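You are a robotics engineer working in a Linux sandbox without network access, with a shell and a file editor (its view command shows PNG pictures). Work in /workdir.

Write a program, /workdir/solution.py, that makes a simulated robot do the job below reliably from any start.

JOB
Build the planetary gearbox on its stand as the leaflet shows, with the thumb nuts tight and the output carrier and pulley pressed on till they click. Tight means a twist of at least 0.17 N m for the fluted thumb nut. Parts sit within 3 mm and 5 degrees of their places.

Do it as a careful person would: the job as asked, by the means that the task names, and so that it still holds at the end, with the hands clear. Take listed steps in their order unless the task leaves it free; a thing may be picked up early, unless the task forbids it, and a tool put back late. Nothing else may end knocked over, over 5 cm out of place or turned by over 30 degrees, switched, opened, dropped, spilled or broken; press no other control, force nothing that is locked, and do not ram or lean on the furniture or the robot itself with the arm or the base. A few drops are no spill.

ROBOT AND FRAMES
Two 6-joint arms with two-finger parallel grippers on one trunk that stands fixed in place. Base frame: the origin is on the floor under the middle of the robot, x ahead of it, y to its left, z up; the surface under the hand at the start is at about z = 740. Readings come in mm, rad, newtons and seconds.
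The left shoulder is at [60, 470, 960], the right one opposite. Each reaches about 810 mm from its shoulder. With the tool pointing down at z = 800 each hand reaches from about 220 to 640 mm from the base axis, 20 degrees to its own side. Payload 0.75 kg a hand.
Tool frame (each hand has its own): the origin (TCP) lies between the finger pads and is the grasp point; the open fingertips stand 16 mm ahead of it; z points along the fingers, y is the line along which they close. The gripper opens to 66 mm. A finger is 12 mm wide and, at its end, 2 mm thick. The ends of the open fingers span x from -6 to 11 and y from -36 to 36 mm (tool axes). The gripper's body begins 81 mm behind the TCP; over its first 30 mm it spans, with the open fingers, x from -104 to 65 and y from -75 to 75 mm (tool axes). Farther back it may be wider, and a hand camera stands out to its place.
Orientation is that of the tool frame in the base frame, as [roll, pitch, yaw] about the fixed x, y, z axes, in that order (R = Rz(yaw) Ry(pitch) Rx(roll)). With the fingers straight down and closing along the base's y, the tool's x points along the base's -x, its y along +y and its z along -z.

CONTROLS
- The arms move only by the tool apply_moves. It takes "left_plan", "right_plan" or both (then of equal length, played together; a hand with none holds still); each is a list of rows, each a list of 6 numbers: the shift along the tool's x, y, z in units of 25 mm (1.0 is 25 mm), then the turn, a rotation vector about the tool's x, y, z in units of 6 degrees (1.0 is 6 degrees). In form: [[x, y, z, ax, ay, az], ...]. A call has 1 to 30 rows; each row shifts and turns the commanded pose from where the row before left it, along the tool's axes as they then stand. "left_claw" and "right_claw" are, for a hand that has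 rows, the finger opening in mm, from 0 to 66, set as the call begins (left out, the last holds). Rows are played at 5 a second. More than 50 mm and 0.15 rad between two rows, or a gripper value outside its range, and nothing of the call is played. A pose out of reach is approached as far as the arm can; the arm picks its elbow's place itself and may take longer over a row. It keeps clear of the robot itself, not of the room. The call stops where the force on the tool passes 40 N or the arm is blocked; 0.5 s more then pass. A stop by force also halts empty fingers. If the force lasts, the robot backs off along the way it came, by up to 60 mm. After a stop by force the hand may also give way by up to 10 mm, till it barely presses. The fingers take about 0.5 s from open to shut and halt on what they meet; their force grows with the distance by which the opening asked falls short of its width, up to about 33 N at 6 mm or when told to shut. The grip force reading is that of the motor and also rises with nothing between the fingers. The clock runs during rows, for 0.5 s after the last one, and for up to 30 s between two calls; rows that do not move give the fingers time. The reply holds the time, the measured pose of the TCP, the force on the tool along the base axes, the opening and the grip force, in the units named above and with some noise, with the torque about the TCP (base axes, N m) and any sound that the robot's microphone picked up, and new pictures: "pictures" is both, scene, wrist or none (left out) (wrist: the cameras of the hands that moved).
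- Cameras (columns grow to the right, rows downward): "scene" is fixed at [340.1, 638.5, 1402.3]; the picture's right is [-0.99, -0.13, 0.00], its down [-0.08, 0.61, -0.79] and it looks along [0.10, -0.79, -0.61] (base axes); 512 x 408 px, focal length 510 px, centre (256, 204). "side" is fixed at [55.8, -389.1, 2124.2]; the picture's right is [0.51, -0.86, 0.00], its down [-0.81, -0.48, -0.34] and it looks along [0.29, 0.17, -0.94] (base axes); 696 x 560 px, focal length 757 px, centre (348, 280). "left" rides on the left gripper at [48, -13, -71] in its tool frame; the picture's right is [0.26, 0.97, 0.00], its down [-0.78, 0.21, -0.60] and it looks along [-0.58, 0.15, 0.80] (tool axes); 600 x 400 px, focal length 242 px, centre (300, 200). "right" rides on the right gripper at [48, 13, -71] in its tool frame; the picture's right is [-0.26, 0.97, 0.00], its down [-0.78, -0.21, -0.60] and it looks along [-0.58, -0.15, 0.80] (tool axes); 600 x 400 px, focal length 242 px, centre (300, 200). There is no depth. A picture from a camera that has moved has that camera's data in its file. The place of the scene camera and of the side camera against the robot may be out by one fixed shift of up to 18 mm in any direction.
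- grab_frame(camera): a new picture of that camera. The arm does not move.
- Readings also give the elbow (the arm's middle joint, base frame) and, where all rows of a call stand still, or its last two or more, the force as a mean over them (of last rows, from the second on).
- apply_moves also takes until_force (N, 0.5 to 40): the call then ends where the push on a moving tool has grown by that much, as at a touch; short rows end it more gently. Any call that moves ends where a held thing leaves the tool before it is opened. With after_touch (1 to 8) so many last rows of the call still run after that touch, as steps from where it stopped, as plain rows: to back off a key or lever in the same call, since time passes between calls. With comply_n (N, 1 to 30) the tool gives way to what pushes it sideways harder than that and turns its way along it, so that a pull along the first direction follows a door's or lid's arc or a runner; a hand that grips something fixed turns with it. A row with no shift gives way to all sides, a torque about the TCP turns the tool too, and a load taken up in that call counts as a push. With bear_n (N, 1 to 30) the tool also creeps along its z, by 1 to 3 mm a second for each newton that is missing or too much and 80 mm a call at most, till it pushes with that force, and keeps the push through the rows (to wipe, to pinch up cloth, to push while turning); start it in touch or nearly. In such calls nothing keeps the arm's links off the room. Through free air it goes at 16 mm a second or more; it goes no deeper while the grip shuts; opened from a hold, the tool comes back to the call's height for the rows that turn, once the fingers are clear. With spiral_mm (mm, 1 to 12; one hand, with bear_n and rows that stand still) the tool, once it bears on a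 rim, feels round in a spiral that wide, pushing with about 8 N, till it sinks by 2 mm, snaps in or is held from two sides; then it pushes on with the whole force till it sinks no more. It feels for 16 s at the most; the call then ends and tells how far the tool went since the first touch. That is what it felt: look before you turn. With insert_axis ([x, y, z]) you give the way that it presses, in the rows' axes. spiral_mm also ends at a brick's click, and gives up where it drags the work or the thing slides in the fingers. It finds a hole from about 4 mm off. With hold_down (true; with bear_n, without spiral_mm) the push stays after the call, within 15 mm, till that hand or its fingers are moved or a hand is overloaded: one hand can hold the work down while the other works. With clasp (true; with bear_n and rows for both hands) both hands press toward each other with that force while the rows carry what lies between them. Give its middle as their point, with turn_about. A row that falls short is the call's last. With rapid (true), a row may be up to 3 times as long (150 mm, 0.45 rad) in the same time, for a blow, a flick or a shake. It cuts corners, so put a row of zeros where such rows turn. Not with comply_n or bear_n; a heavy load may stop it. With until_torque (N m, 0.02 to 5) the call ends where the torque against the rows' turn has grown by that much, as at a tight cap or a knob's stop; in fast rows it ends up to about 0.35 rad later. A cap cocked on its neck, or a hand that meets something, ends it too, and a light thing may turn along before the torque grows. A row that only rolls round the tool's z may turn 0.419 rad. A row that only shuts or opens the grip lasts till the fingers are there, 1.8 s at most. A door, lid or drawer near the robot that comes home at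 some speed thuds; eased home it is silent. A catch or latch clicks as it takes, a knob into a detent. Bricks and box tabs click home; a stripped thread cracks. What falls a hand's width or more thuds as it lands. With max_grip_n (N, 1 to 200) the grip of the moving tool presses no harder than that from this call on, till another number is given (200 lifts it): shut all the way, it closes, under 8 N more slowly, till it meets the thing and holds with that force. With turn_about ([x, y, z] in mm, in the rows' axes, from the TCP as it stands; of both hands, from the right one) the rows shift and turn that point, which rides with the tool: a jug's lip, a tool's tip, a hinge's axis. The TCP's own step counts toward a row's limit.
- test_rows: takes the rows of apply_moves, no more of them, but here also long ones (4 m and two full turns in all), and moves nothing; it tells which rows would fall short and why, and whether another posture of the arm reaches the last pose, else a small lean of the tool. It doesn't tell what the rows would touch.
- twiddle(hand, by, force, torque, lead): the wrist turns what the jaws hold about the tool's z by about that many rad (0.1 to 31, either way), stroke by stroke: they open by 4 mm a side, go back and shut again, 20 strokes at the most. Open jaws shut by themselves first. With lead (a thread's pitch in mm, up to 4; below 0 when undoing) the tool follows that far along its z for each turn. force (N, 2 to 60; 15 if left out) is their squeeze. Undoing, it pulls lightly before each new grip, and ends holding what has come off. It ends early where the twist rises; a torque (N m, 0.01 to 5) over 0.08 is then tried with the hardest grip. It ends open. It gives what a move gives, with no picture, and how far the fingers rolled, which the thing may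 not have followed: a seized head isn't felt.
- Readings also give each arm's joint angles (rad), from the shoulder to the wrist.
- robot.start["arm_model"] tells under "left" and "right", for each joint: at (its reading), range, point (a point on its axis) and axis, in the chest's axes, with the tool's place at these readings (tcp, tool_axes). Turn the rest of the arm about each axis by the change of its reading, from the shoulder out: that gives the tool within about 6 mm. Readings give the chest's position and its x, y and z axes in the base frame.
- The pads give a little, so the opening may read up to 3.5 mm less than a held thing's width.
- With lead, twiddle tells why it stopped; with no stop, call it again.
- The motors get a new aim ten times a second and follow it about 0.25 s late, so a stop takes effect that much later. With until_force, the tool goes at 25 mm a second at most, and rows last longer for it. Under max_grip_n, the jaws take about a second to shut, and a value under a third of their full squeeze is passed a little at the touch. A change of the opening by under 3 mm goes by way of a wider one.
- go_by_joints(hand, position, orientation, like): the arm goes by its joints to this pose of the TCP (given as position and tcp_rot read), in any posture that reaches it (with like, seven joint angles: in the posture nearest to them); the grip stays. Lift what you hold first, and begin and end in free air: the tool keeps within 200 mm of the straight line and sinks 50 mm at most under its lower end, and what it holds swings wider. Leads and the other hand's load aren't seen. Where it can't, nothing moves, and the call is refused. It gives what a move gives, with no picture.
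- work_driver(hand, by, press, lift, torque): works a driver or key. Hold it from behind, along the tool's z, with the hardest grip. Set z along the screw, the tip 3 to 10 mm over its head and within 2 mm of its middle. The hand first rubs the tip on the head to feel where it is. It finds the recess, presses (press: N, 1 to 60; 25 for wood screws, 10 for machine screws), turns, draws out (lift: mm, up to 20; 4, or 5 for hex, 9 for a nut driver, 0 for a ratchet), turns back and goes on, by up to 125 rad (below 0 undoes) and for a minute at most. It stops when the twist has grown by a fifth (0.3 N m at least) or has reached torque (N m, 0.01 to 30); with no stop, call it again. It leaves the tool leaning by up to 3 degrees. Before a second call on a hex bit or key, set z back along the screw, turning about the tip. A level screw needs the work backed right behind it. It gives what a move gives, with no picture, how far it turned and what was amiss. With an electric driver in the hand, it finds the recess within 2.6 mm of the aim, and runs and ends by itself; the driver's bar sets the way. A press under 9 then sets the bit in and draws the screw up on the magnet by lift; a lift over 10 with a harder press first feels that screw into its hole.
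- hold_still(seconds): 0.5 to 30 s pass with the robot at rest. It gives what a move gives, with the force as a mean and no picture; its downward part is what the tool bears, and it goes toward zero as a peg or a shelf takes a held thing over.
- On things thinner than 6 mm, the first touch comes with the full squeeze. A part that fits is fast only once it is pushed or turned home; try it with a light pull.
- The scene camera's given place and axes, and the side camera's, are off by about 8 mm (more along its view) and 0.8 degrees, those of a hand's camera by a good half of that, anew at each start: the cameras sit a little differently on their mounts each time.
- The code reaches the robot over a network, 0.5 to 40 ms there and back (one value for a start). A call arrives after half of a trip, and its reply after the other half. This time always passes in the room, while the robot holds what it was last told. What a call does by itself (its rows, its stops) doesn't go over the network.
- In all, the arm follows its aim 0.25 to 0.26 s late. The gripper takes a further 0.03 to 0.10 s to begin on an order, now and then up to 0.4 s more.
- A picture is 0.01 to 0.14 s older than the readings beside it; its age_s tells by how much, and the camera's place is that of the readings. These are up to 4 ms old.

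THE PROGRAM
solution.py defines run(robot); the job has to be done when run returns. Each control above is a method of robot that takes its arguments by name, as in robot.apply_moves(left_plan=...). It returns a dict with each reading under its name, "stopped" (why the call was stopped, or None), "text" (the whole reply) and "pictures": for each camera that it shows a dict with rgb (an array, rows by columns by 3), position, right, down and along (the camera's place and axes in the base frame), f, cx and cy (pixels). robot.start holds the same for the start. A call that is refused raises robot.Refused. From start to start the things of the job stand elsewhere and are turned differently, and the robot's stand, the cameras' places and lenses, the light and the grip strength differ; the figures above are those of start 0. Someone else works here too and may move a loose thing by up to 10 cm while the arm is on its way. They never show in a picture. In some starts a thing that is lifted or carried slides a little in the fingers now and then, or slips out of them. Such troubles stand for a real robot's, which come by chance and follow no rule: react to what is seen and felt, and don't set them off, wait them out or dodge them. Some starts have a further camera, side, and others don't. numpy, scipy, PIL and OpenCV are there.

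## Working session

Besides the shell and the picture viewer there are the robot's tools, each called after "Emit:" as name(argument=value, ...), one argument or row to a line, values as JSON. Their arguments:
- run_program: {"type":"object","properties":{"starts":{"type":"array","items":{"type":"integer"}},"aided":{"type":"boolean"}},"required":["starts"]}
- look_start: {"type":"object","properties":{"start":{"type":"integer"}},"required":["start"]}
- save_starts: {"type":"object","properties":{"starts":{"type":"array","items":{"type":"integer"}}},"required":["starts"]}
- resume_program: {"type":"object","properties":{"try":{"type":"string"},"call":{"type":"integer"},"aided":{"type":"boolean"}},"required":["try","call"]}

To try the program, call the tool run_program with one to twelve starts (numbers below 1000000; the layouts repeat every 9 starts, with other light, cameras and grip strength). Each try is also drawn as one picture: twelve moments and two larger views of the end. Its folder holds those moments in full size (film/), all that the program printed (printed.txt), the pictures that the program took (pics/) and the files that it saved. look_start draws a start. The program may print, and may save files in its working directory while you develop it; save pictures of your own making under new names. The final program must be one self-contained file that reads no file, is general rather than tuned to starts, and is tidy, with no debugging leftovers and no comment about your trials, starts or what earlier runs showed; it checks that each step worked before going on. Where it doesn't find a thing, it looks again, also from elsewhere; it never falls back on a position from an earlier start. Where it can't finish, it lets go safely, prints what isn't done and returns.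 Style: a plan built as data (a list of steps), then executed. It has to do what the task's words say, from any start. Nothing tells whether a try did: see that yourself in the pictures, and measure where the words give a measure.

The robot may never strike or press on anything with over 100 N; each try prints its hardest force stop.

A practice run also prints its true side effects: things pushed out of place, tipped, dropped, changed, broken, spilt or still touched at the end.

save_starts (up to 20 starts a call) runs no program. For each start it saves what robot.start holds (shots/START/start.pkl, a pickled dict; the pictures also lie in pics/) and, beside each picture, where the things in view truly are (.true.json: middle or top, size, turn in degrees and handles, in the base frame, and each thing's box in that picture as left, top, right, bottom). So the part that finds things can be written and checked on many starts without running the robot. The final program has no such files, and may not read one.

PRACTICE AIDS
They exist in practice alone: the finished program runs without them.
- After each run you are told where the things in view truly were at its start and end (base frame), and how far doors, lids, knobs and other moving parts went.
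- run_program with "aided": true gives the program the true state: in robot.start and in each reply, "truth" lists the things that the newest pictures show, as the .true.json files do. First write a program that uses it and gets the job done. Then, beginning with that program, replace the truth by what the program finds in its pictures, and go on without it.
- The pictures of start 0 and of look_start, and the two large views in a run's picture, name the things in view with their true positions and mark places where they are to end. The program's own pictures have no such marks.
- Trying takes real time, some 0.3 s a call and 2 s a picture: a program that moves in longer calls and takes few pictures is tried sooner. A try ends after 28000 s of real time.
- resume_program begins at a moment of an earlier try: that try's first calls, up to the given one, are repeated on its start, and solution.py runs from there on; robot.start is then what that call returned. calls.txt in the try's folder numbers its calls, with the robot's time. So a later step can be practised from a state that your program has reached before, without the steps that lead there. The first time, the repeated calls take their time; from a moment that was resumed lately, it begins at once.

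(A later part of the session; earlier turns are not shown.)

View /workdir/v/a.png

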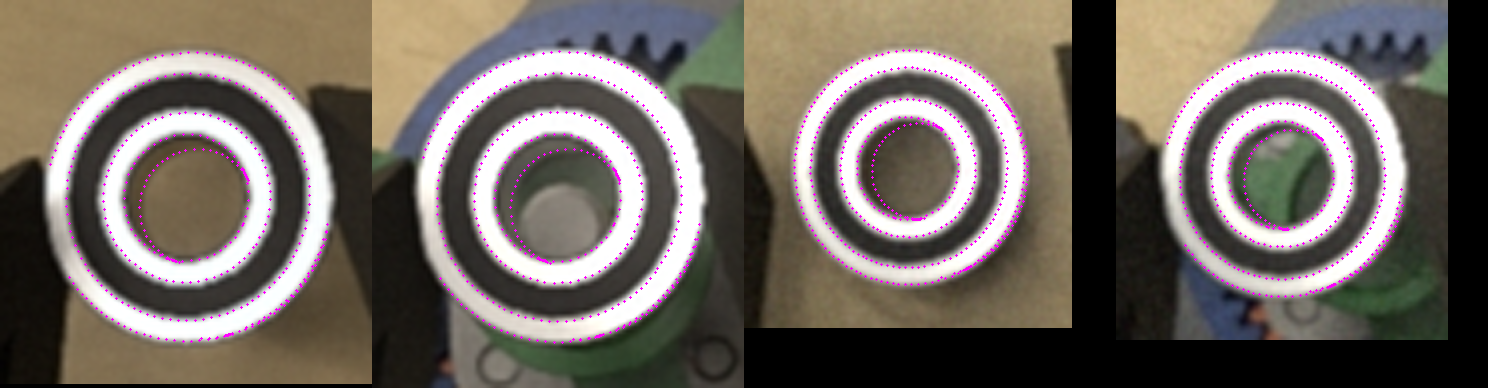

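```bash
cd /workdir && wc -l src/* x/dev_head.py && cat src/10_geometry.py src/20_shapes.py src/25_parts.py
```

```text
   87 src/10_geometry.py
  135 src/20_shapes.py
   57 src/25_parts.py
  181 src/30_vision.py
   82 src/40_gripper.py
  221 src/50_arm.py
  146 src/60_map.py
  130 src/65_finding.py
  101 src/70_planner.py
  162 src/80_scout.py
  409 src/90_builder.py
   58 x/dev_head.py
 1769 total
from collections import namedtuple

import cv2
import numpy as np
from scipy.spatial import ConvexHull
from scipy.spatial.transform import Rotation

UP = np.array([0.0, 0.0, 1.0])


# ---------------------------------------------------------------- frames

def rot_y(a):
    c, s = np.cos(a), np.sin(a)
    return np.array([[c, 0, s], [0, 1, 0], [-s, 0, c]])


def rot_z(a):
    c, s = np.cos(a), np.sin(a)
    return np.array([[c, -s, 0], [s, c, 0], [0, 0, 1]])


def frame(place=(0, 0, 0), axes=None):
    """A rigid pose as a 4 x 4 matrix."""
    T = np.eye(4)
    T[:3, 3] = place
    if axes is not None:
        T[:3, :3] = axes
    return T


def upright(x, y, z, yaw=0.0):
    return frame((x, y, z), rot_z(yaw))


def inv(T):
    return frame(-T[:3, :3].T @ T[:3, 3], T[:3, :3].T)


def carry(T, points):
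    return np.asarray(points, float) @ T[:3, :3].T + T[:3, 3]


def from_twist(v):
    """The pose of a shift (mm) and a rotation vector (rad)."""
    return frame(v[:3], cv2.Rodrigues(np.array(v[3:], float))[0])


def to_twist(T):
    return np.r_[T[:3, 3], Rotation.from_matrix(T[:3, :3]).as_rotvec()]


def adjoint(T):
    """Takes a small twist from the frame T into the frame that T is given in."""
    R = T[:3, :3]
    return np.block([[R, np.cross(T[:3, 3], R.T).T], [np.zeros((3, 3)), R]])


def shifted(T, by):
    return frame(T[:3, 3] + by, T[:3, :3])


def yaw_of(T):
    return np.arctan2(T[1, 0] - T[0, 1], T[0, 0] + T[1, 1])


def tilt_of(T):
    return np.arccos(np.clip(T[2, 2], -1, 1))


def levelled(T):
    return upright(*T[:3, 3], yaw_of(T))


def wrap(angle, period=2 * np.pi):
    return (angle + period / 2) % period - period / 2


def norm(v):
    return np.linalg.norm(v, axis=-1)


def variances(*spreads):
    return np.diag(np.square(spreads))


rad, deg = np.radians, np.degrees


# ---------------------------------------------------------------- shapes
# An outline is a function of x, y that is negative inside; a part is a stack of extruded outlines.

def disc(r, x0=0.0, y0=0.0):
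    return lambda x, y: np.hypot(x - x0, y - y0) - r


def plate(half_x, half_y, corner=0.0, x0=0.0):
    def outline(x, y):
        a, b = abs(x - x0) - half_x + corner, abs(y) - half_y + corner
        return np.hypot(np.maximum(a, 0), np.maximum(b, 0)) + np.minimum(np.maximum(a, b), 0) - corner
    return outline


def turned(outline, angle):
    c, s = np.cos(angle), np.sin(angle)
    return lambda x, y: outline(c * x + s * y, c * y - s * x)


def join(*outlines):
    return lambda x, y: np.min([o(x, y) for o in outlines], 0)


def both(*outlines):
    return lambda x, y: np.max([o(x, y) for o in outlines], 0)


def cut(outline, *holes):
    return lambda x, y: np.maximum(outline(x, y), -join(*holes)(x, y))


def around(count, outline):
    """So many copies of an outline that lies about the x axis."""
    def copies(x, y):
        a, r = wrap(np.arctan2(y, x), 2 * np.pi / count), np.hypot(x, y)
        return outline(r * np.cos(a), r * np.sin(a))
    return copies


def toothed(count, radii, half_widths):
    """A gear with a tooth on the x axis, from the tooth's half width at some radii."""
    def tooth(x, y):
        return np.maximum(abs(y) - np.interp(x, radii, half_widths), x - radii[-1])
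    return join(disc(radii[0]), around(count, tooth))


class Shape:
    """A solid with the edges that a camera can see on it."""
    CELL = 0.2

    def __init__(self, layers, marks=(), size=30.0, turns=0, spacing=1.0):
        self.layers, self.turns, self.spacing, self.size = layers, turns, spacing, size
        self.period = 2 * np.pi / turns if turns else 0.0
        self.top = max(z1 for _, z1, _ in layers)
        axis = np.arange(-size, size + self.CELL, self.CELL)
        x, y = np.meshgrid(axis, axis, indexing="ij")
        heights = np.arange(-1, self.top + 1, self.CELL / 2) + self.CELL / 4
        self.plan, self.storeys = np.zeros(x.shape, np.uint16), np.zeros(len(heights), np.uint16)
        self.walls, rims, relief = [], [], np.zeros(x.shape)
        for k, (z0, z1, outline) in enumerate(layers):
            inside = outline(x, y) < 0
            self.plan[inside] |= 1 << k
            relief[inside] = np.maximum(relief[inside], z1)
            self.storeys[(heights > z0) & (heights < z1)] |= 1 << k
            for points, normals in self.loops(outline, inside):
                self.walls.append((z0, z1, points, normals))
                rims += [self.rim(points, normals, z, True) for z in (z0, z1)]
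        for z, outline in marks:
            rims += [self.rim(p, n, z, False) for p, n in self.loops(outline, outline(x, y) < 0)]
        self.rims = np.vstack(rims)
        self.relief = np.stack([x, y, relief], -1)[::3, ::3][relief[::3, ::3] > 0]
        sides = [np.c_[p, np.full(len(p), z)] for z0, z1, p, _ in self.walls for z in np.arange(z0, z1, 1.0)]
        self.cloud = np.vstack([self.relief, *sides])
        self.radius = max(norm(points).max() for _, _, points, _ in self.walls)

    def loops(self, outline, inside):
        """The outline's closed curves as points with outward normals."""
        for contour in cv2.findContours(inside.astype(np.uint8), cv2.RETR_LIST, cv2.CHAIN_APPROX_NONE)[0]:
            step = max(1, min(int(self.spacing / self.CELL), len(contour) // 20))
            p = contour[::step, 0, ::-1] * self.CELL - self.size
            for _ in range(3):
                g = np.stack([outline(*(p + d).T) - outline(*(p - d).T) for d in 0.02 * np.eye(2)], 1) / 0.04
                p = p - g * (outline(*p.T) / np.maximum(norm(g) ** 2, 0.3))[:, None]
            yield p, g / np.maximum(norm(g), 1e-6)[:, None]

    def rim(self, points, normals, z, creases_only):
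        """Rows of point, tangent and the direction into free air, along a level edge."""
        P, N = np.c_[points, np.full(len(points), z)], np.c_[normals, np.zeros(len(points))]
        sides = np.stack([a * N + b * UP for a in (-1, 1) for b in (-1, 1)])
        free = ~self.solid(P + 0.3 * sides)
        out = (sides * free[..., None]).sum(0)
        keep = (free.sum(0) % 2 == 1) if creases_only else norm(out) > 0
        return np.c_[P, np.cross(UP, N), out / np.maximum(norm(out), 1e-6)[:, None]][keep]

    def solid(self, p):
        i = np.clip(((p[..., :2] + self.size) / self.CELL + 0.5).astype(np.int32), 0, len(self.plan) - 1)
        k = np.clip(((p[..., 2] + 1) * (2 / self.CELL)).astype(np.int32), 0, len(self.storeys) - 1)
        return (self.plan[i[..., 0], i[..., 1]] & self.storeys[k]) > 0

    def edges(self, eye):
        """The level edges, and the upright ones that bound the walls as seen from the eye."""
        rows = [self.rims]
        for z0, z1, p, n in self.walls:
            facing = ((eye[:2] - p) * n).sum(1)
            heights = np.arange(z0 + 0.6, z1 - 0.3, self.spacing)
            for i in np.flatnonzero(facing * np.roll(facing, 1) < 0):
                j = i - 1
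                w = facing[j] / (facing[j] - facing[i])
                at, out = p[j] + w * (p[i] - p[j]), n[j] + w * (n[i] - n[j])
                if n[i] @ n[j] < 0.85:
                    ends = np.array([n[i], n[j]])
                    if abs(np.linalg.det(ends)) > 0.3:
                        at = np.linalg.solve(ends, [n[i] @ p[i], n[j] @ p[j]])
                edge = np.tile(np.r_[at, 0, UP, out / max(norm(out), 1e-6), 0], (len(heights), 1))
                edge[:, 2] = heights
                rows.append(edge)
        return np.vstack(rows)

    def hides(self, points, eye):
        """Which of the points (in this shape's frame) the solid hides from the eye."""
        ray = eye - points
        length = norm(ray)
        ray = ray / length[:, None] + 1e-9
        r = self.radius + 0.5
        a, b = (np.array([-r, -r, 0]) - points) / ray, (np.array([r, r, self.top]) - points) / ray
        enter, leave = np.maximum(np.minimum(a, b).max(1), 0), np.minimum(np.maximum(a, b).min(1), length)
        hidden, near = np.zeros(len(points), bool), np.flatnonzero(leave > enter)
        if len(near):
            steps = np.linspace(0, 1, int(min((leave - enter)[near].max() / 0.8, 90)) + 3, dtype=np.float32) ** 1.3
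            t = (enter[near, None] + (leave - enter)[near, None] * steps).astype(np.float32)
            along = points[near, None].astype(np.float32) + ray[near, None].astype(np.float32) * t[..., None]
            hidden[near] = self.solid(along).any(1)
        return hidden


# ---------------------------------------------------------------- the parts, each standing on z = 0 about its own axis

TABLE = 740.0
STUD_CIRCLE, PIN_CIRCLE = 50.0, 24.0

# pinch, width: the height of the fingertips on the part, and its width there.
# seat, entry: the height over the table of the part's underside when it is home, and where it first meets its guide.
# let_go: how far over its seat the part is left to slide home, where the fingers can't follow.
Fitting = namedtuple("Fitting", "pinch width seat entry let_go")
FITTING = {"motor": Fitting(46.0, 4.8, 6.0, 15.7, 0), "ring": Fitting(16.5, 9.4, 44.0, 101.0, 0),
           "carrier": Fitting(20.0, 6.8, 49.1, 67.5, 0), "sun": Fitting(14.5, 14.6, 54.3, 67.5, 2.5),
           "planet": Fitting(14.5, 14.6, 54.3, 79.5, 4.5), "output": Fitting(32.0, 9.9, 73.2, 79.5, 0),
           "bridge": Fitting(30.0, 35.6, 65.4, 102.0, 0), "nut": Fitting(7.5, 23.0, 92.2, 101.0, 6.2),
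           "bearing": Fitting(4.8, 25.5, 95.3, 123.0, 3.5), "collar": Fitting(4.0, 16.8, 103.2, 123.0, 0),
           "pulley": Fitting(6.0, 28.0, 110.5, 123.0, 0)}


def make_shapes():
    lugs = lambda r: around(3, disc(r, STUD_CIRCLE))
    arms = around(3, plate((STUD_CIRCLE + 8) / 2, 8, 7.99, (STUD_CIRCLE + 8) / 2))
    pins = lambda r: around(4, disc(r, PIN_CIRCLE))
    square = turned(plate(24.6, 24.6, 7.9), np.pi / 4)
    chamfered = lambda across: both(plate(21.12, 21.12), turned(plate(across, across), np.pi / 4))
    teeth = toothed(12, (9.47, 11.3, 12.0, 13.0, 13.65), (1.48, 1.37, 1.27, 0.85, 0.4))
    inner_teeth = turned(toothed(36, (34.85, 38.57), (2.58, 0.76)), rad(5))
    housing = join(disc(44.2), arms)
    flutes = lambda x, y: np.hypot(x, y) - 11.33 - 0.6 * (1 - 2 * abs(np.sin(4 * np.arctan2(y, x))) ** 1.3)
    screws = lambda x, y: np.hypot(abs(x) - 56.3, abs(y) - 52.6) - 2.3
    tube = lambda outer, bore: cut(disc(outer), disc(bore))
    gear = lambda bore: Shape([(0, 9.8, cut(teeth, disc(bore))), (9.8, 18.6, tube(7.32, bore))],
                              size=15, turns=12, spacing=0.6)
    return {
        "stand": Shape([(0, 5.8, plate(66, 62, 10.7)), (5.8, 15.7, cut(plate(25.4, 25.4), plate(21.45, 21.45))),
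                        (5.8, 43.9, lugs(7.3)), (43.9, 101, lugs(2.55))], [(5.8, screws)],
                       size=70, turns=1, spacing=1.6),
        "motor": Shape([(0, 8.9, chamfered(26.9)), (8.9, 29.6, chamfered(25.1)),
                        (29.6, 37.8, cut(chamfered(26.9), turned(around(4, disc(1.2, 21.9)), np.pi / 4))),
                        (37.8, 39.6, disc(10.9)), (39.6, 61.3, disc(2.4))], [(29.6, chamfered(26.9))],
                       size=24, turns=4),
        "ring": Shape([(0, 4.8, cut(housing, disc(11.6), lugs(3.3))), (4.8, 20.9, cut(housing, inner_teeth, lugs(3.3)))],
                      size=60, turns=3, spacing=1.2),
        "carrier": Shape([(0, 4.9, cut(square, disc(2.55))), (4.9, 30.4, pins(3.4))], size=33, turns=4),
        "sun": gear(2.57),
        "planet": gear(3.53),
        "output": Shape([(0, 6.9, cut(square, pins(3.6))), (6.9, 49.6, disc(4.93))], size=33, turns=4),
        "bridge": Shape([(0, 19.8, cut(lugs(7.8), lugs(3.3))),
                         (19.8, 25.8, cut(join(arms, disc(17.8)), lugs(3.3), disc(6.2))),
                         (25.8, 29.9, tube(17.8, 6.2)), (29.9, 35.3, tube(17.8, 13.0))], size=60, turns=3, spacing=1.2),
        "nut": Shape([(0, 3.6, tube(7.4, 3.2)), (3.6, 14.7, cut(flutes, disc(3.2)))], [(14.7, disc(4.46))],
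                     size=14, turns=8, spacing=0.6),
        "bearing": Shape([(0, 7.85, tube(12.75, 5.6))], [(7.85, disc(10.9)), (7.85, disc(7.5))], size=14, spacing=0.7),
        "collar": Shape([(0, 7.3, tube(8.4, 5.25))], size=10, spacing=0.6),
        "pulley": Shape([(0, 5.2, tube(8.5, 5.1)), (5.2, 6.5, tube(14, 5.1)), (6.5, 14.7, tube(11.5, 5.1)),
                         (14.7, 15.8, tube(14, 5.1))], size=15, spacing=0.7),
    }
```

```bash
cd /workdir && cat src/30_vision.py src/40_gripper.py
```

```text
# ---------------------------------------------------------------- fitting shapes to pictures

class View:
    """One picture from a hand's camera. Its pose (camera to world) is our latest belief."""

    def __init__(self, arm):
        picture = arm.reply["pictures"][arm.side]
        self.arm, self.q, self.gap = arm, arm.q, arm.gap
        self.rgb, self.f = picture["rgb"], picture["f"]
        self.centre = np.array([picture["cx"], picture["cy"]]) - 0.5
        axes = np.array([picture["right"], picture["down"], picture["along"]], float).T
        self.pose = frame(picture["position"], Rotation.from_matrix(axes).as_matrix())
        level = max(np.percentile(self.rgb[::4, ::4].max(2), 75), 40)
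        self.tone = cv2.GaussianBlur(np.sqrt((self.rgb.astype(np.float32) + 6) / np.float32(level)), (0, 0), 0.6)
        self._strength = None

    def clear(self, points):
        """Which points (world) are in the picture and not behind a finger."""
        local = carry(inv(self.pose), points)
        keep, eye = self.inside(self.pixels(local)) & (local[:, 2] > 15), self.arm.eye()
        keep[keep] = ~fingers_hide(carry(eye, local[keep]), eye[:3, 3], self.gap)
        return keep

    def pixels(self, in_camera):
        return self.f * in_camera[..., :2] / np.maximum(in_camera[..., 2:], 1.0) + self.centre

    def project(self, points):
        return self.pixels(carry(inv(self.pose), points))

    def on_level(self, uv, z):
        """Where the rays through these pixels meet the height z."""
        uv = np.asarray(uv, float)
        ray = np.concatenate([(uv - self.centre) / self.f, np.ones(uv.shape[:-1] + (1,))], -1) @ self.pose[:3, :3].T
        return self.pose[:3, 3] + ray * ((z - self.pose[2, 3]) / np.minimum(ray[..., 2:], -1e-3))

    def inside(self, uv, margin=3):
        return ((uv > margin) & (uv < np.array(self.rgb.shape[1::-1]) - 1 - margin)).all(-1)

    def sample(self, image, uv):
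        return cv2.remap(image, uv.astype(np.float32), None, cv2.INTER_LINEAR, borderMode=cv2.BORDER_REPLICATE)

    def strength(self):
        """How much of an edge there is at each pixel, for each of eight directions of its normal."""
        if self._strength is None:
            gx, gy = (cv2.Sobel(self.tone, cv2.CV_32F, *d) / 8 for d in ((1, 0), (0, 1)))
            xx, yy, xy = (gx * gx).sum(2), (gy * gy).sum(2), (gx * gy).sum(2)
            size, angle = np.sqrt(xx + yy), np.arctan2(2 * xy, xx - yy) / 2
            size = size * size / (size * size + 0.03 ** 2)
            maps = [size * np.cos(angle - np.float32(k * np.pi / 8)) ** 8 for k in range(8)]
            self._strength = np.stack([cv2.GaussianBlur(m, (0, 0), 1.2) - cv2.blur(m, (15, 15)) for m in maps])
        return self._strength


def visible_edges(view, shape, T, others=(), limit=700):
    """Points and tangents (world) of the edges in sight on a shape at T. others: the (shape, pose) in the way."""
    eye = view.pose[:3, 3]
    e = shape.edges(carry(inv(T), eye))
    e = e[::int(len(e) / (2.5 * limit)) + 1]
    rows = np.c_[carry(T, e[:, :3]), e[:, 3:6] @ T[:3, :3].T, e[:, 6:] @ T[:3, :3].T]
    rows = rows[view.clear(rows[:, :3])]
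    for solid, pose in [(shape, T), *others]:
        back = inv(pose)
        rows = rows[~solid.hides(carry(back, rows[:, :3] + 0.4 * rows[:, 6:]), carry(back, eye))]
    return rows[:, :3], rows[:, 3:6]


def image_normals(view, local, tangents):
    along = tangents[:, :2] - local[:, :2] * tangents[:, 2:] / local[:, 2:]
    length = norm(along)
    return np.c_[-along[:, 1], along[:, 0]] / np.maximum(length, 1e-6)[:, None], length


def direction_of(normals):
    return np.round(np.arctan2(normals[:, 1], normals[:, 0]) / (np.pi / 8)).astype(int) % 8


def best_shift(view, points, tangents, reach):
    """The shift in pixels that lays these edges best onto the picture's, and how well."""
    if len(points) < 12:
        return np.zeros(2), -1.0
    step = len(points) // 260 + 1
    back = inv(view.pose)
    local = carry(back, points[::step])
    normals, _ = image_normals(view, local, tangents[::step] @ back[:3, :3].T)
    kind = direction_of(normals)
    maps = view.strength()
    total = np.zeros((2 * reach + 1, 2 * reach + 1), np.float32)
    height, width = maps.shape[1:]
    for k, (u, v) in zip(kind, np.round(view.pixels(local)).astype(int)):
        u0, u1, v0, v1 = max(u - reach, 0), min(u + reach + 1, width), max(v - reach, 0), min(v + reach + 1, height)
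        if u1 > u0 and v1 > v0:
            total[v0 - v + reach:v1 - v + reach, u0 - u + reach:u1 - u + reach] += maps[k, v0:v1, u0:u1]
    v, u = np.unravel_index(total.argmax(), total.shape)
    return np.array([u - reach, v - reach], float), float(total.max() / len(kind))


class EdgeSearch:
    """The picture's edges that lie across model edges, within some pixels of them."""

    def __init__(self, view, local, tangents, reach):
        self.view, self.origin = view, view.pixels(local)
        self.normals, length = image_normals(view, local, tangents)
        self.weight = np.minimum(length, 1.0)
        offsets = np.arange(-reach - 1, reach + 1.01, 0.5)
        line = self.origin[:, None] + self.normals[:, None] * offsets[:, None]
        side = self.normals[:, None, ::-1] * [1, -1]
        profile = sum(view.sample(view.tone, line + s * side) for s in (-1, 0, 1)) / 3
        slope = norm(profile[:, 2:] - profile[:, :-2])
        before, here, after = slope[:, :-2], slope[:, 1:-1], slope[:, 2:]
        self.offsets = offsets[2:-2] + 0.25 * np.clip((before - after) / np.minimum(before - 2 * here + after, -1e-6), -1, 1)
        self.strength = ((here > before) & (here >= after)) * here ** 2 / (here ** 2 + 0.035 ** 2)

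    def pull(self, local, blur):
        """For each point: the pixels to its edge, the trust in it, and pixels per mm of its motion."""
        now = ((self.view.pixels(local) - self.origin) * self.normals).sum(1)
        gap = self.offsets - now[:, None]
        w = self.strength * np.exp(-0.5 * (gap / blur) ** 2)
        total = w.sum(1)
        slope = np.c_[self.normals, -(self.normals * local[:, :2]).sum(1) / local[:, 2]] * self.view.f / local[:, 2:]
        return (w * gap).sum(1) / (total + 1e-9), self.weight * total / (total + 0.25), slope


class Fit:
    """Lays edges onto the picture's by a small rigid motion, given in the pivot's frame with a prior covariance.
    Holds that motion, its information matrix, and the count and share of edge points that met an edge."""

    def __init__(self, view, points, tangents, pivot, prior, start=np.zeros(6), blurs=(2.5, 1.8, 1.2, 0.9, 0.7)):
        back, self.pivot = inv(pivot), pivot
        points, tangents = carry(back, points), tangents @ back[:3, :3].T
        motion, to_camera, stiffness = from_twist(start), inv(view.pose) @ pivot, np.linalg.inv(prior)
        for round_, blur in enumerate(blurs):
            if round_ % 2 == 0:
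                T = to_camera @ motion
                search = EdgeSearch(view, carry(T, points), tangents @ T[:3, :3].T, int(2.5 * blur + 1.5))
            for _ in range(3):
                moved = carry(motion, points)
                gap, trust, slope = search.pull(carry(to_camera, moved), blur)
                slope = slope @ to_camera[:3, :3]
                J = np.c_[slope, np.cross(moved - motion[:3, 3], slope)]
                w = trust * 0.5 / blur ** 2
                self.information = J.T @ (J * w[:, None])
                step = np.linalg.solve(self.information + stiffness, J.T @ (w * gap) - stiffness @ to_twist(motion))
                motion = frame(motion[:3, 3] + step[:3], from_twist(step)[:3, :3] @ motion[:3, :3])
        self.twist, self.pose = to_twist(motion), pivot @ motion
        self.count = float((trust * (abs(gap) < 0.8)).sum())
        self.share = self.count / search.weight.sum()
        self.surprise = float(np.sqrt(self.twist @ stiffness @ self.twist))


def yaw_guesses(shape, farthest):
    """Turns about the shape's axis up to this angle, so close together that no tooth is taken for its neighbour."""
    step = min(0.13, 3 / shape.radius)
    count = int(min(farthest, shape.period / 2) / step)
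    return [np.r_[np.zeros(5), step * k] for k in range(-count, count + 1)]


def match(view, shape, T, prior, others=(), guesses=(np.zeros(6),), farthest=45):
    """The best Fit of a shape expected at T, from some first guesses of its motion. None where it is out of sight."""
    middle = np.array([0, 0, shape.top / 2])
    image = lambda twist: view.project(carry(T @ from_twist(twist), middle))
    G = np.stack([image(d) - image(-d) for d in 0.001 * np.eye(6)], 1) / 0.002
    spread = G @ prior @ G.T + np.eye(2)
    reach = int(max(3 * np.sqrt(np.linalg.eigvalsh(spread)[1]), 3))
    gain, starts = prior @ G.T @ np.linalg.inv(spread), []
    for guess in guesses:
        shift, score = best_shift(view, *visible_edges(view, shape, T @ from_twist(guess), others, 260), min(reach, farthest))
        starts.append((score, guess + gain @ shift))
    fits = []
    for _, start in sorted(starts, key=lambda s: -s[0])[:2 + len(starts) // 8]:
        for blurs in ((3.5, 2.5, 1.8, 1.2),) * (reach > 8) + ((1.8, 1.2, 0.9, 0.7),):
            back = T @ inv(T @ from_twist(start))
            points, tangents = visible_edges(view, shape, T @ from_twist(start), others)
            if len(points) < 25:
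                break
            fit = Fit(view, carry(back, points), tangents @ back[:3, :3].T, T, prior, start, blurs)
            start = fit.twist
        else:
            fits.append(fit)
    return max(fits, key=lambda fit: fit.share, default=None)


# ---------------------------------------------------------------- the gripper, in its tool frame

TIP = np.array([0.5, 0.0, 16.4])       # the wedge-shaped fingers pinch with their end edges
OPEN = 66.0
FINGER_EDGES = np.array([[8.47, 0.04, 16.6, -0.74, -0.17, 16.33], [-3.04, 0.17, 13.55, -25.31, 6.34, -47.68],
                         [0.83, 2.03, -2.04, -18.25, 7.22, -55.25], [1.81, 2.04, -3.16, 9.89, 6.29, -44.03],
                         [7.73, 3.55, 14.73, 18.7, 26.34, -38.87]]).reshape(-1, 2, 3)
# Each block is two level rectangles: x from, x to, y from, y to, z.
FINGER_BLOCKS = [((-2, 8.5, 0, 2.6, 16.4), (-22, 19, 5.6, 26, -38)), ((-22, 27, 5.6, 27, -38), (-30, 27, 8, 27, -81))]
BODY_BLOCKS = [((-25, 25, -75, 75, -81), (-25, 25, -75, 75, -111)), ((25, 65, -28, 28, -66), (25, 65, -28, 28, -95)),
               ((-104, -62, -24, 24, -101), (-116, -25, -24, 24, -127)), ((-35, 35, -35, 35, -111), (-35, 35, -35, 35, -230))]


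def block_skin(block, spacing):
    """Points all over a block's surface."""
    front, back = np.array(block, float)
    spans = np.maximum(front[[1, 3]] - front[[0, 2]], back[[1, 3]] - back[[0, 2]])
    counts = [int(s / spacing) + 2 for s in (*spans, front[4] - back[4])]
    a, b, c = np.meshgrid(*(np.linspace(0, 1, n) for n in counts), indexing="ij")
    skin = (a % 1 == 0) | (b % 1 == 0) | (c % 1 == 0)
    a, b, box = a[skin], b[skin], front + c[skin][:, None] * (back - front)
    return np.c_[box[:, 0] + a * (box[:, 1] - box[:, 0]), box[:, 2] + b * (box[:, 3] - box[:, 2]), box[:, 4]]


FINGER_SKIN = np.vstack([block_skin(FINGER_BLOCKS[0], 3.0), block_skin(FINGER_BLOCKS[1], 6.0)])
BODY_SKIN = np.vstack([block_skin(block, 8.0) for block in BODY_BLOCKS])
FINGER_FACES = [np.unique(ConvexHull(block_skin(block, 1000)).equations.round(4), axis=0) for block in FINGER_BLOCKS]


def both_fingers(points, gap):
    one = points + [0, gap / 2, 0]
    return np.vstack([one, one * [1, -1, 1]])


def fingers_hide(points, eye, gap, margin=0.8):
    """Which points the fingers hide from the eye, all in the tool frame."""
    hidden = np.zeros(len(points), bool)
    for side in (1, -1):
        p, e = (np.asarray(v) * [1, side, 1] - [0, gap / 2, 0] for v in (points, eye))
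        for faces in FINGER_FACES:
            closing = (p - e) @ faces[:, :3].T
            t = (margin - faces[:, 3] - faces[:, :3] @ e) / (closing + 1e-9)
            hidden |= np.where(closing < 0, t, 0).max(1) < np.minimum(np.where(closing < 0, 1, t).min(1), 1)
    return hidden


def finger_edges(gap):
    counts = (8, 40, 30, 20, 36)
    points = np.vstack([a + (b - a) * np.linspace(0.08, 0.9, n)[:, None] for (a, b), n in zip(FINGER_EDGES, counts)])
    along = FINGER_EDGES[:, 1] - FINGER_EDGES[:, 0]
    return both_fingers(points, gap), both_fingers(np.repeat(along / norm(along)[:, None], counts, 0), 0)


def find_mount(view):
    """The camera's true pose in the tool frame, from where it sees the fingers, and the share of edges found."""
    given = inv(view.arm.nominal(view.q)) @ view.pose
    points, tangents = finger_edges(view.gap)
    local = carry(inv(given), points[::2])
    normals, _ = image_normals(view, local, tangents[::2] @ given[:3, :3])
    maps = np.stack([cv2.GaussianBlur(m, (0, 0), 2.0) for m in view.strength()])
    shifts = np.mgrid[-12:12.1:1, -12:12.1:1, -21:21.1:1.5].reshape(3, -1).T
    uv = view.pixels(local - shifts[:, None])
    u, v = np.moveaxis(np.clip(np.round(uv).astype(int), 0, np.array(maps.shape[:0:-1]) - 1), -1, 0)
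    view.pose = given @ frame(shifts[(maps[direction_of(normals), v, u] * view.inside(uv)).mean(1).argmax()])
    seen = view.inside(view.project(points), 6)
    fit = Fit(view, points[seen], tangents[seen], view.pose, variances(4, 4, 6, 0.007, 0.007, 0.007))
    return view.pose @ inv(from_twist(fit.twist)), fit.share


def leaning(tip, heading, lean):
    """The tool pose with its TIP at this point, the fingers level with each other and pointing down and toward
    the heading. The camera is then uppermost and, at a lean of 36 degrees, looks straight down."""
    axes = rot_z(heading) @ rot_y(-lean) @ np.diag([1.0, -1.0, -1.0])
    return frame(np.asarray(tip, float) - axes @ TIP, axes)


def stance(T):
    """The tip, heading and lean of a tool pose."""
    heading = np.arctan2(T[0, 1], -T[1, 1])
    return carry(T, TIP), heading, np.arctan2(T[0, 2] * np.cos(heading) + T[1, 2] * np.sin(heading), -T[2, 2])
```

```bash
cd /workdir && cat src/50_arm.py src/60_map.py
```

```text
# ---------------------------------------------------------------- an arm

UPPER_ARM, ELBOW_OFFSET, FOREARM, HAND = np.hypot(300, 60), np.arctan2(60, 300), 300.0, 199.7
LOWEST = np.array([-3.0, -1.75, ELBOW_OFFSET + 0.26, -2.95, -1.75, -2.95])
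HIGHEST = np.array([3.0, 1.19, 3.0, 2.95, 2.1, 2.95])
STRAIGHT_WRIST = 0.2
SAG = np.array([0, -0.016, -0.002, 0, 0, 0])              # aim less joint angle, in the middle of the play
PLAY = np.array([0.0015, 0.014, 0.005, 0.002, 0.002, 0.002])
CRUISE = TABLE + 165                                      # the fingertips' height over everything on the table


def chain(q):
    """The tool pose as seen from the shoulder, and the axis and a point of each joint."""
    turret = rot_z(q[0])
    forearm = turret @ rot_y(q[1] + q[2])
    wrist = forearm @ rot_z(q[3])
    tool = wrist @ rot_y(q[4]) @ rot_z(q[5])
    elbow = UPPER_ARM * (turret @ rot_y(q[1] + ELBOW_OFFSET))[:, 2]
    centre = elbow + FOREARM * forearm[:, 2]
    axes = np.array([UP, turret[:, 1], turret[:, 1], forearm[:, 2], wrist[:, 1], tool[:, 2]])
    return frame(centre + HAND * tool[:, 2], tool), axes, np.array([0 * UP, 0 * UP, elbow, centre, centre, centre])


def joints_for(T):
    """The inverse of chain, with the elbow up and the forearm always rolled to the same side."""
    centre = T[:3, 3] - HAND * T[:3, 2]
    span = norm(centre)
    bend = np.arccos(np.clip((span ** 2 - UPPER_ARM ** 2 - FOREARM ** 2) / (2 * UPPER_ARM * FOREARM), -1, 1))
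    q0, q2 = np.arctan2(centre[1], centre[0]), bend + ELBOW_OFFSET
    q1 = np.arccos(centre[2] / span) - np.arctan2(FOREARM * np.sin(bend), UPPER_ARM + FOREARM * np.cos(bend)) - ELBOW_OFFSET
    M = (rot_z(q0) @ rot_y(q1 + q2)).T @ T[:3, :3]
    way = 1 if M[1, 2] > 0 else -1
    return np.array([q0, q1, q2, np.arctan2(way * M[1, 2], way * M[0, 2]), way * np.arccos(np.clip(M[2, 2], -1, 1)),
                     np.arctan2(way * M[2, 1], -way * M[2, 0])])


def jacobian(q, point=np.zeros(3)):
    """How a point of the tool shifts and turns (base axes) with each joint."""
    T, axes, places = chain(q)
    return np.r_[np.cross(axes, carry(T, point) - places).T, axes.T]


def to_spare(q):
    """How far each joint is from its limits, and the wrist from being straight."""
    spare = np.minimum(q - LOWEST, HIGHEST - q)
    spare[4] = min(spare[4], abs(q[4]) - STRAIGHT_WRIST)
    return spare


class Arm:
    """One arm: its readings, what it was last told, and how it truly differs from its readings."""
    # The spread of self.errors: joint offsets, droop of four joints, the shoulder's place, the camera's mount.
    SPREAD = np.r_[[0.04] * 6, [0.02] * 4, 2, 2, 4, [0.4] * 3, [0.003] * 3]

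    def __init__(self, robot, side):
        self.robot, self.side = robot, side
        self.signs = np.array([-1, 1, 1, -1, 1, -1]) if side == "left" else np.ones(6)
        self.shoulder = np.array(robot.start["chest position"]) + [60, 470 if side == "left" else -470, 0]
        self.errors, self.mount, self.play = np.zeros(len(self.SPREAD)), None, np.zeros(6)
        self.usual_share = 0.66         # of a part's edges, this hand's camera makes out so many
        self.sounds = []
        self.read(robot.start)
        self.aim = self.q

    # ---- geometry

    def nominal(self, q):
        return shifted(chain(q)[0], self.shoulder)

    def bent(self, q, errors):
        """By how much the links stand off from the joint readings."""
        T, axes, places = chain(q)
        levers = np.cross(axes[1:5], carry(T, [0, 0, -100]) - places[1:5])[:, 2] / 1000
        return errors[:6] + np.r_[0, errors[6:10] * levers, 0]

    def tool(self, q=None, errors=None):
        q, errors = self.q if q is None else q, self.errors if errors is None else errors
        return shifted(self.nominal(q + self.bent(q, errors)), errors[10:13])

    def eye(self, errors=None):
        return self.mount @ from_twist((self.errors if errors is None else errors)[13:])

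    def solve(self, T, near=None):
        """The joint readings for a tool pose: in the usual posture, or with the wrist as near as can be to a given one."""
        q = joints_for(shifted(T, -self.shoulder - self.errors[10:13]))
        if near is not None:
            twins = near + wrap(np.array([q, q + [0, 0, 0, np.pi, -2 * q[4], np.pi]]) - near)
            q = twins[norm(twins - near).argmin()]
        return q - self.bent(q, self.errors)

    def bearing(self, point):
        return np.arctan2(point[1] - self.shoulder[1], point[0] - self.shoulder[0])

    # ---- talking to the robot

    def read(self, reply):
        get = lambda name: np.array(reply[f"{self.side}_{name}"], float)
        q = get("joint angles")[[0, 1, 3, 4, 5, 6]] * self.signs
        T, told = self.nominal(q), Rotation.from_euler("xyz", get("tcp_rot"))
        miss = np.r_[get("position") - T[:3, 3], (told * Rotation.from_matrix(T[:3, :3].T)).as_rotvec(), np.zeros(6)]
        weights = 1 / np.r_[[0.07] * 3, [0.0005] * 9]
        self.q = q + np.linalg.lstsq(np.r_[jacobian(q), np.eye(6)] * weights[:, None], miss * weights, rcond=None)[0]
        self.force = get("mean force" if f"{self.side}_mean force" in reply else "contact_force")
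        self.torque, self.gap, self.reply = get("torque"), float(get("finger_gap")), reply
        if reply.get("heard"):
            self.sounds.append(str(reply["heard"]))

    def push(self):
        """How hard the tool bears down, going by the shoulder's torque, in which friction shows least."""
        J = jacobian(self.q)[:, 1]
        return J @ np.r_[self.force, 1000 * self.torque] / J[2]

    def twist(self, point):
        """The torque that the tool bears about the upright through a point."""
        return self.torque[2] + np.cross(self.tool()[:3, 3] - point, self.force)[2] / 1000

    def heard(self, *words):
        return any(word in sound for word in words for sound in self.sounds)

    def note_aim(self, aim):
        self.play = np.clip(self.play + (aim - self.aim) / PLAY, -1, 1)
        self.aim = aim

    def send(self, aims, claw=None, **options):
        """Plays these joint aims as rows, after the fingers have moved. Returns whether all of them were played."""
        rows, last = [self.aim] * (claw is not None), self.aim
        for aim in np.clip(aims, LOWEST - 0.13, HIGHEST + 0.1):
            speed = np.max([abs(jacobian(q) @ (aim - last)) for q in np.linspace(last, aim, 5)], 0)
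            count = int(max(norm(speed[:3]) / 40, norm(speed[3:]) / 0.12, abs(aim - last).max() / 0.2)) + 1
            rows += list(np.linspace(last, aim, count + 1)[1:])
            last = aim
        if claw is not None:
            options[self.side + "_claw"] = float(np.clip(claw, 0, OPEN))
        for part in np.array_split(rows, (len(rows) + 29) // 30):
            poses = [self.nominal(q) for q in (self.aim, *part)]
            plan = [(to_twist(inv(a) @ b) / np.repeat([25, rad(6)], 3)).tolist() for a, b in zip(poses, poses[1:])]
            self.read(self.robot.apply_moves(**{self.side + "_plan": plan}, **options))
            for aim in part:
                self.note_aim(aim)
            if self.reply.get("heard"): say("HEARD", self.reply.get("heard"))  # dev
            if self.reply["stopped"] or "short" in self.reply["text"]:
                say("STOP", self.side, self.reply["stopped"], [l for l in self.reply["text"].split("\n") if "short" in l], F(self.q, 2))  # dev
                self.note_aim(self.q)
                return False
        return True

    def rest(self, rows=2, **options):
        return self.send([self.aim] * rows, **options)

    def relax(self):
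        """Stops pushing against whatever the tool touches."""
        self.send([self.q + SAG] * 2)
        self.play = np.zeros(6)

    # ---- motion

    def follow(self, goals, sag=None, **options):
        """Goes through these joint angles, allowing for play, and for the sag that there is now unless one is given."""
        sag = self.aim - self.q - PLAY * self.play if sag is None else sag
        aims, play = [], self.play
        for q, step in zip(goals, np.diff([self.q, *goals], axis=0)):
            play = np.clip(play + step / 0.002, -1, 1)
            aims.append(q + sag + PLAY * play)
        return self.send(aims, **options)

    def line(self, goal, step=25.0, **options):
        start = self.tool()
        turn, shift = to_twist(inv(start) @ goal)[3:], goal[:3, 3] - start[:3, 3]
        count = int(max(norm(shift) / step, norm(turn) / 0.1)) + 1
        path = [self.q]
        for t in np.linspace(0, 1, count + 1)[1:]:
            path.append(self.solve(shifted(start @ from_twist(np.r_[0, 0, 0, turn * t]), shift * t), path[-1]))
        return self.follow(path[1:], **options)

    def travel(self, goal, **options):
        """Goes by the joints from one pose at cruising height to another, without dipping between them."""
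        end = self.solve(goal)
        path = np.linspace(self.q, end, int(max(abs(end - self.q) / [0.06, 0.06, 0.1, 0.15, 0.1, 0.15])) + 2)[1:]
        if end[4] * self.q[4] < 0:
            ends = np.clip(np.array([self.q[4], end[4]]), -0.25, 0.25)
            done = np.interp(path[:, 4] * np.sign(end[4]), np.array([self.q[4], *ends, end[4]]) * np.sign(end[4]), [0, 0.5, 0.5, 1])
            done[-1] = 1
            path[:, 3::2] = self.q[3::2] + done[:, None] * (end - self.q)[3::2]
        for q in path[:-1]:
            skin = carry(self.tool(q), np.vstack([both_fingers(FINGER_SKIN, self.gap), BODY_SKIN]))
            lowest = skin[skin[:, 2].argmin()]
            q[1] -= max(0, CRUISE - 5 - lowest[2]) / norm(lowest[:2] - self.shoulder[:2])
        return self.follow(path, SAG, **options)

    def nudge(self, shift, turn=np.zeros(3), point=TIP, **options):
        """One small move of a point of the tool, which leaves the sticky shoulder alone where that will do."""
        weights = 1 / np.array([0.15, 0.15, 0.6, 0.007, 0.007, 0.007])
        J, want = jacobian(self.q, point) * weights[:, None], np.r_[shift, turn] * weights

        def best(free):
            A = J * free
            dq = np.linalg.solve(A.T @ A + np.eye(6) / 0.05 ** 2, A.T @ want)
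            return dq, norm(A @ dq - want)

        dq, _ = best(np.ones(6))
        if dq[1] * self.play[1] < 0.8 * abs(dq[1]):
            spared, miss = best(np.array([1, 0, 1, 1, 1, 1]))
            dq = spared if miss < 1.5 else dq
        way = np.sign(dq) * (abs(dq) > 0.0003)
        return self.send([self.aim + dq + 0.75 * PLAY * (way - self.play * abs(way))] * 2, **options)

    def miss(self, goal, point=TIP):
        """The shift of the point and the turn that would bring the tool to the goal."""
        T = self.tool()
        return carry(goal, point) - carry(T, point), Rotation.from_matrix(goal[:3, :3] @ T[:3, :3].T).as_rotvec()

    def settle(self, goal, across=0.5, upward=1.0, point=TIP, tries=8):
        """Nudges the tool till it is this near to the goal."""
        for _ in range(tries):
            shift, turn = self.miss(goal, point)
            if norm(shift[:2]) < across and abs(shift[2]) < upward and norm(turn) < 0.02:
                return True
            self.nudge(0.85 * shift, 0.85 * turn, point)
        return False


# ---------------------------------------------------------------- the map: one Kalman filter over both arms and all things

SHAPES = make_shapes()
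PICTURE_NOISE = variances(0.3, 0.3, 0.3, 0.0015, 0.0015, 0.0015)
FIT_NOISE = variances(0.08, 0.08, 0.15, 0.003, 0.003, 0.002)
NEW_FOUND = variances(60, 60, 0.05, 0.001, 0.001, 0.5)
GOOD_SHARE = 0.62                       # of a camera's usual share


class Thing:
    def __init__(self, kind, pose, slot):
        self.kind, self.shape, self.slot = kind, SHAPES[kind], slot
        self.pose = pose                # in the world, or in the tool frame of its holder
        self.holder, self.built_in = None, kind == "stand"

    @property
    def world(self):
        return self.pose if self.holder is None else self.holder.tool() @ self.pose

    @property
    def loose(self):
        return self.holder is None and not self.built_in

    @property
    def place(self):
        return self.world[:3, 3]


class Map:
    def __init__(self, arms):
        size = len(Arm.SPREAD)
        self.arms, self.things, self.jitter = arms, [], np.zeros(6)
        self.slots = {arm.side: slice(6 + k * size, 6 + (k + 1) * size) for k, arm in enumerate(arms)}
        self.cov = variances(*np.ones(6), *np.tile(Arm.SPREAD, len(arms)))

    def all(self, kind):
        return [thing for thing in self.things if thing.kind == kind]

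    def add(self, kind, pose, cov):
        size = len(self.cov)
        self.cov = np.pad(self.cov, (0, 6))
        self.things.append(Thing(kind, pose, slice(size, size + 6)))
        self.loosen(self.things[-1].slot, cov)
        return self.things[-1]

    def loosen(self, slot, cov):
        self.cov[slot], self.cov[:, slot] = 0, 0
        self.cov[slot, slot] = cov

    def put(self, thing, pose, cov, holder=None):
        thing.pose, thing.holder = pose, holder
        self.loosen(thing.slot, cov)

    def doubt_everything(self):
        """Keeps the estimates as first guesses only, so that pictures can be weighed anew."""
        for slot in self.slots.values():
            self.loosen(slot, variances(*Arm.SPREAD))
        for thing in self.things:
            self.loosen(thing.slot, NEW_FOUND)

    def shake(self, thing, cov):
        self.cov[thing.slot, thing.slot] += cov

    def camera(self, view, errors=None):
        return view.arm.tool(view.q, errors) @ from_twist(self.jitter) @ view.arm.eye(errors)

    def begin(self, view):
        """Turns to a new picture."""
        self.jitter = np.zeros(6)
        self.loosen(slice(0, 6), PICTURE_NOISE)
        view.pose, errors = self.camera(view), view.arm.errors
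        view.slopes = np.zeros((6, self.slots[self.arms[-1].side].stop))
        view.slopes[:, :6] = adjoint(inv(view.arm.eye()))
        view.slopes[:, self.slots[view.arm.side]] = np.stack(
            [to_twist(inv(view.pose) @ self.camera(view, errors + d)) for d in 1e-5 * np.eye(len(errors))], 1) / 1e-5

    def pose_in(self, view, thing):
        return view.pose @ inv(view.arm.eye()) @ thing.pose if thing.holder is view.arm else thing.world

    def in_the_way(self, view, T, shape, but=None):
        """The things that may hide some of a shape at T."""
        eye, found = view.pose[:3, 3], []
        ray = T[:3, 3] - eye
        for other in self.things:
            pose = self.pose_in(view, other)
            middle = carry(pose, [0, 0, other.shape.top / 2]) - eye
            nearest = ray * np.clip(middle @ ray / (ray @ ray), 0, 1)
            if other is not but and norm(middle - nearest) < shape.radius + other.shape.radius + other.shape.top / 2:
                found.append((other.shape, pose))
        return found

    def in_view(self, view, thing):
        local = carry(inv(view.pose) @ self.pose_in(view, thing), [0, 0, thing.shape.top / 2])
        return 20 < local[2] < 330 and view.inside(view.pixels(local), -0.5 * view.f * thing.shape.radius / local[2])

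    def doubt(self, view, T):
        """How unsure the camera's pose is, as a covariance of motions in the frame T."""
        H = adjoint(inv(T) @ view.pose) @ view.slopes
        return H @ self.cov[:H.shape[1], :H.shape[1]] @ H.T

    def has_shifted(self, view, thing, wide):
        """Whether the thing fits the picture better at some way from where it was. If so, it is put there."""
        self.begin(view)
        T, cov = self.pose_in(view, thing), self.cov[thing.slot, thing.slot] + FIT_NOISE
        others = self.in_the_way(view, T, thing.shape, thing)
        stayed = match(view, thing.shape, T, cov, others, farthest=3)
        if stayed is not None and stayed.share > 0.9 * view.arm.usual_share and stayed.surprise < 3:
            return False
        spread = np.sqrt(np.diag(wide))
        guesses = yaw_guesses(thing.shape, 2 * spread[5]) + [way * spread * np.eye(6)[k] for k in (3, 4) for way in (-1.3, 1.3)]
        moved = match(view, thing.shape, T, wide, others, guesses)
        say("shifted?", stayed and F([stayed.share, stayed.surprise], 2), moved and F(moved.share, 2) + " " + F(moved.twist[:3]) + " " + F(deg(moved.twist[3:])))  # dev
        if moved is None or moved.share < max(GOOD_SHARE * view.arm.usual_share, stayed.share + 0.02 if stayed else 0):
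            return False
        self.put(thing, thing.pose @ from_twist(moved.twist), wide / 9, thing.holder)
        return True

    def sight(self, view, thing, near=False):
        """Looks for the thing where it is expected, and learns from it. Returns the Fit, with .good set."""
        T = self.pose_in(view, thing)
        H = np.zeros((6, len(self.cov)))
        H[:, :view.slopes.shape[1]] = -adjoint(inv(T) @ view.pose) @ view.slopes
        if thing.holder is view.arm:
            H[:, :self.slots[view.arm.side].stop - 6] = 0
        H[:, thing.slot] = np.eye(6)
        S = H @ self.cov @ H.T + FIT_NOISE
        guesses = yaw_guesses(thing.shape, 0 if near else 2 * np.sqrt(S[5, 5]))
        fit = match(view, thing.shape, T, S, self.in_the_way(view, T, thing.shape, thing), guesses, 4 if near else 45)
        if fit is None:
            return None
        fit.good = fit.share > GOOD_SHARE * view.arm.usual_share and fit.count > 20 and fit.surprise < 6
        if fit.good:
            view.arm.usual_share += 0.03 * (fit.share - view.arm.usual_share)
            gain = self.cov @ H.T @ np.linalg.inv(S)
            self.cov = self.cov - gain @ (S - np.linalg.inv(np.linalg.inv(S) + fit.information)) @ gain.T
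            self.cov = (self.cov + self.cov.T) / 2
            change = gain @ fit.twist
            self.jitter = self.jitter + change[:6]
            for arm in self.arms:
                arm.errors = arm.errors + change[self.slots[arm.side]]
            for other in self.things:
                other.pose = other.pose @ from_twist(change[other.slot])
            view.pose = self.camera(view)
        return fit
```

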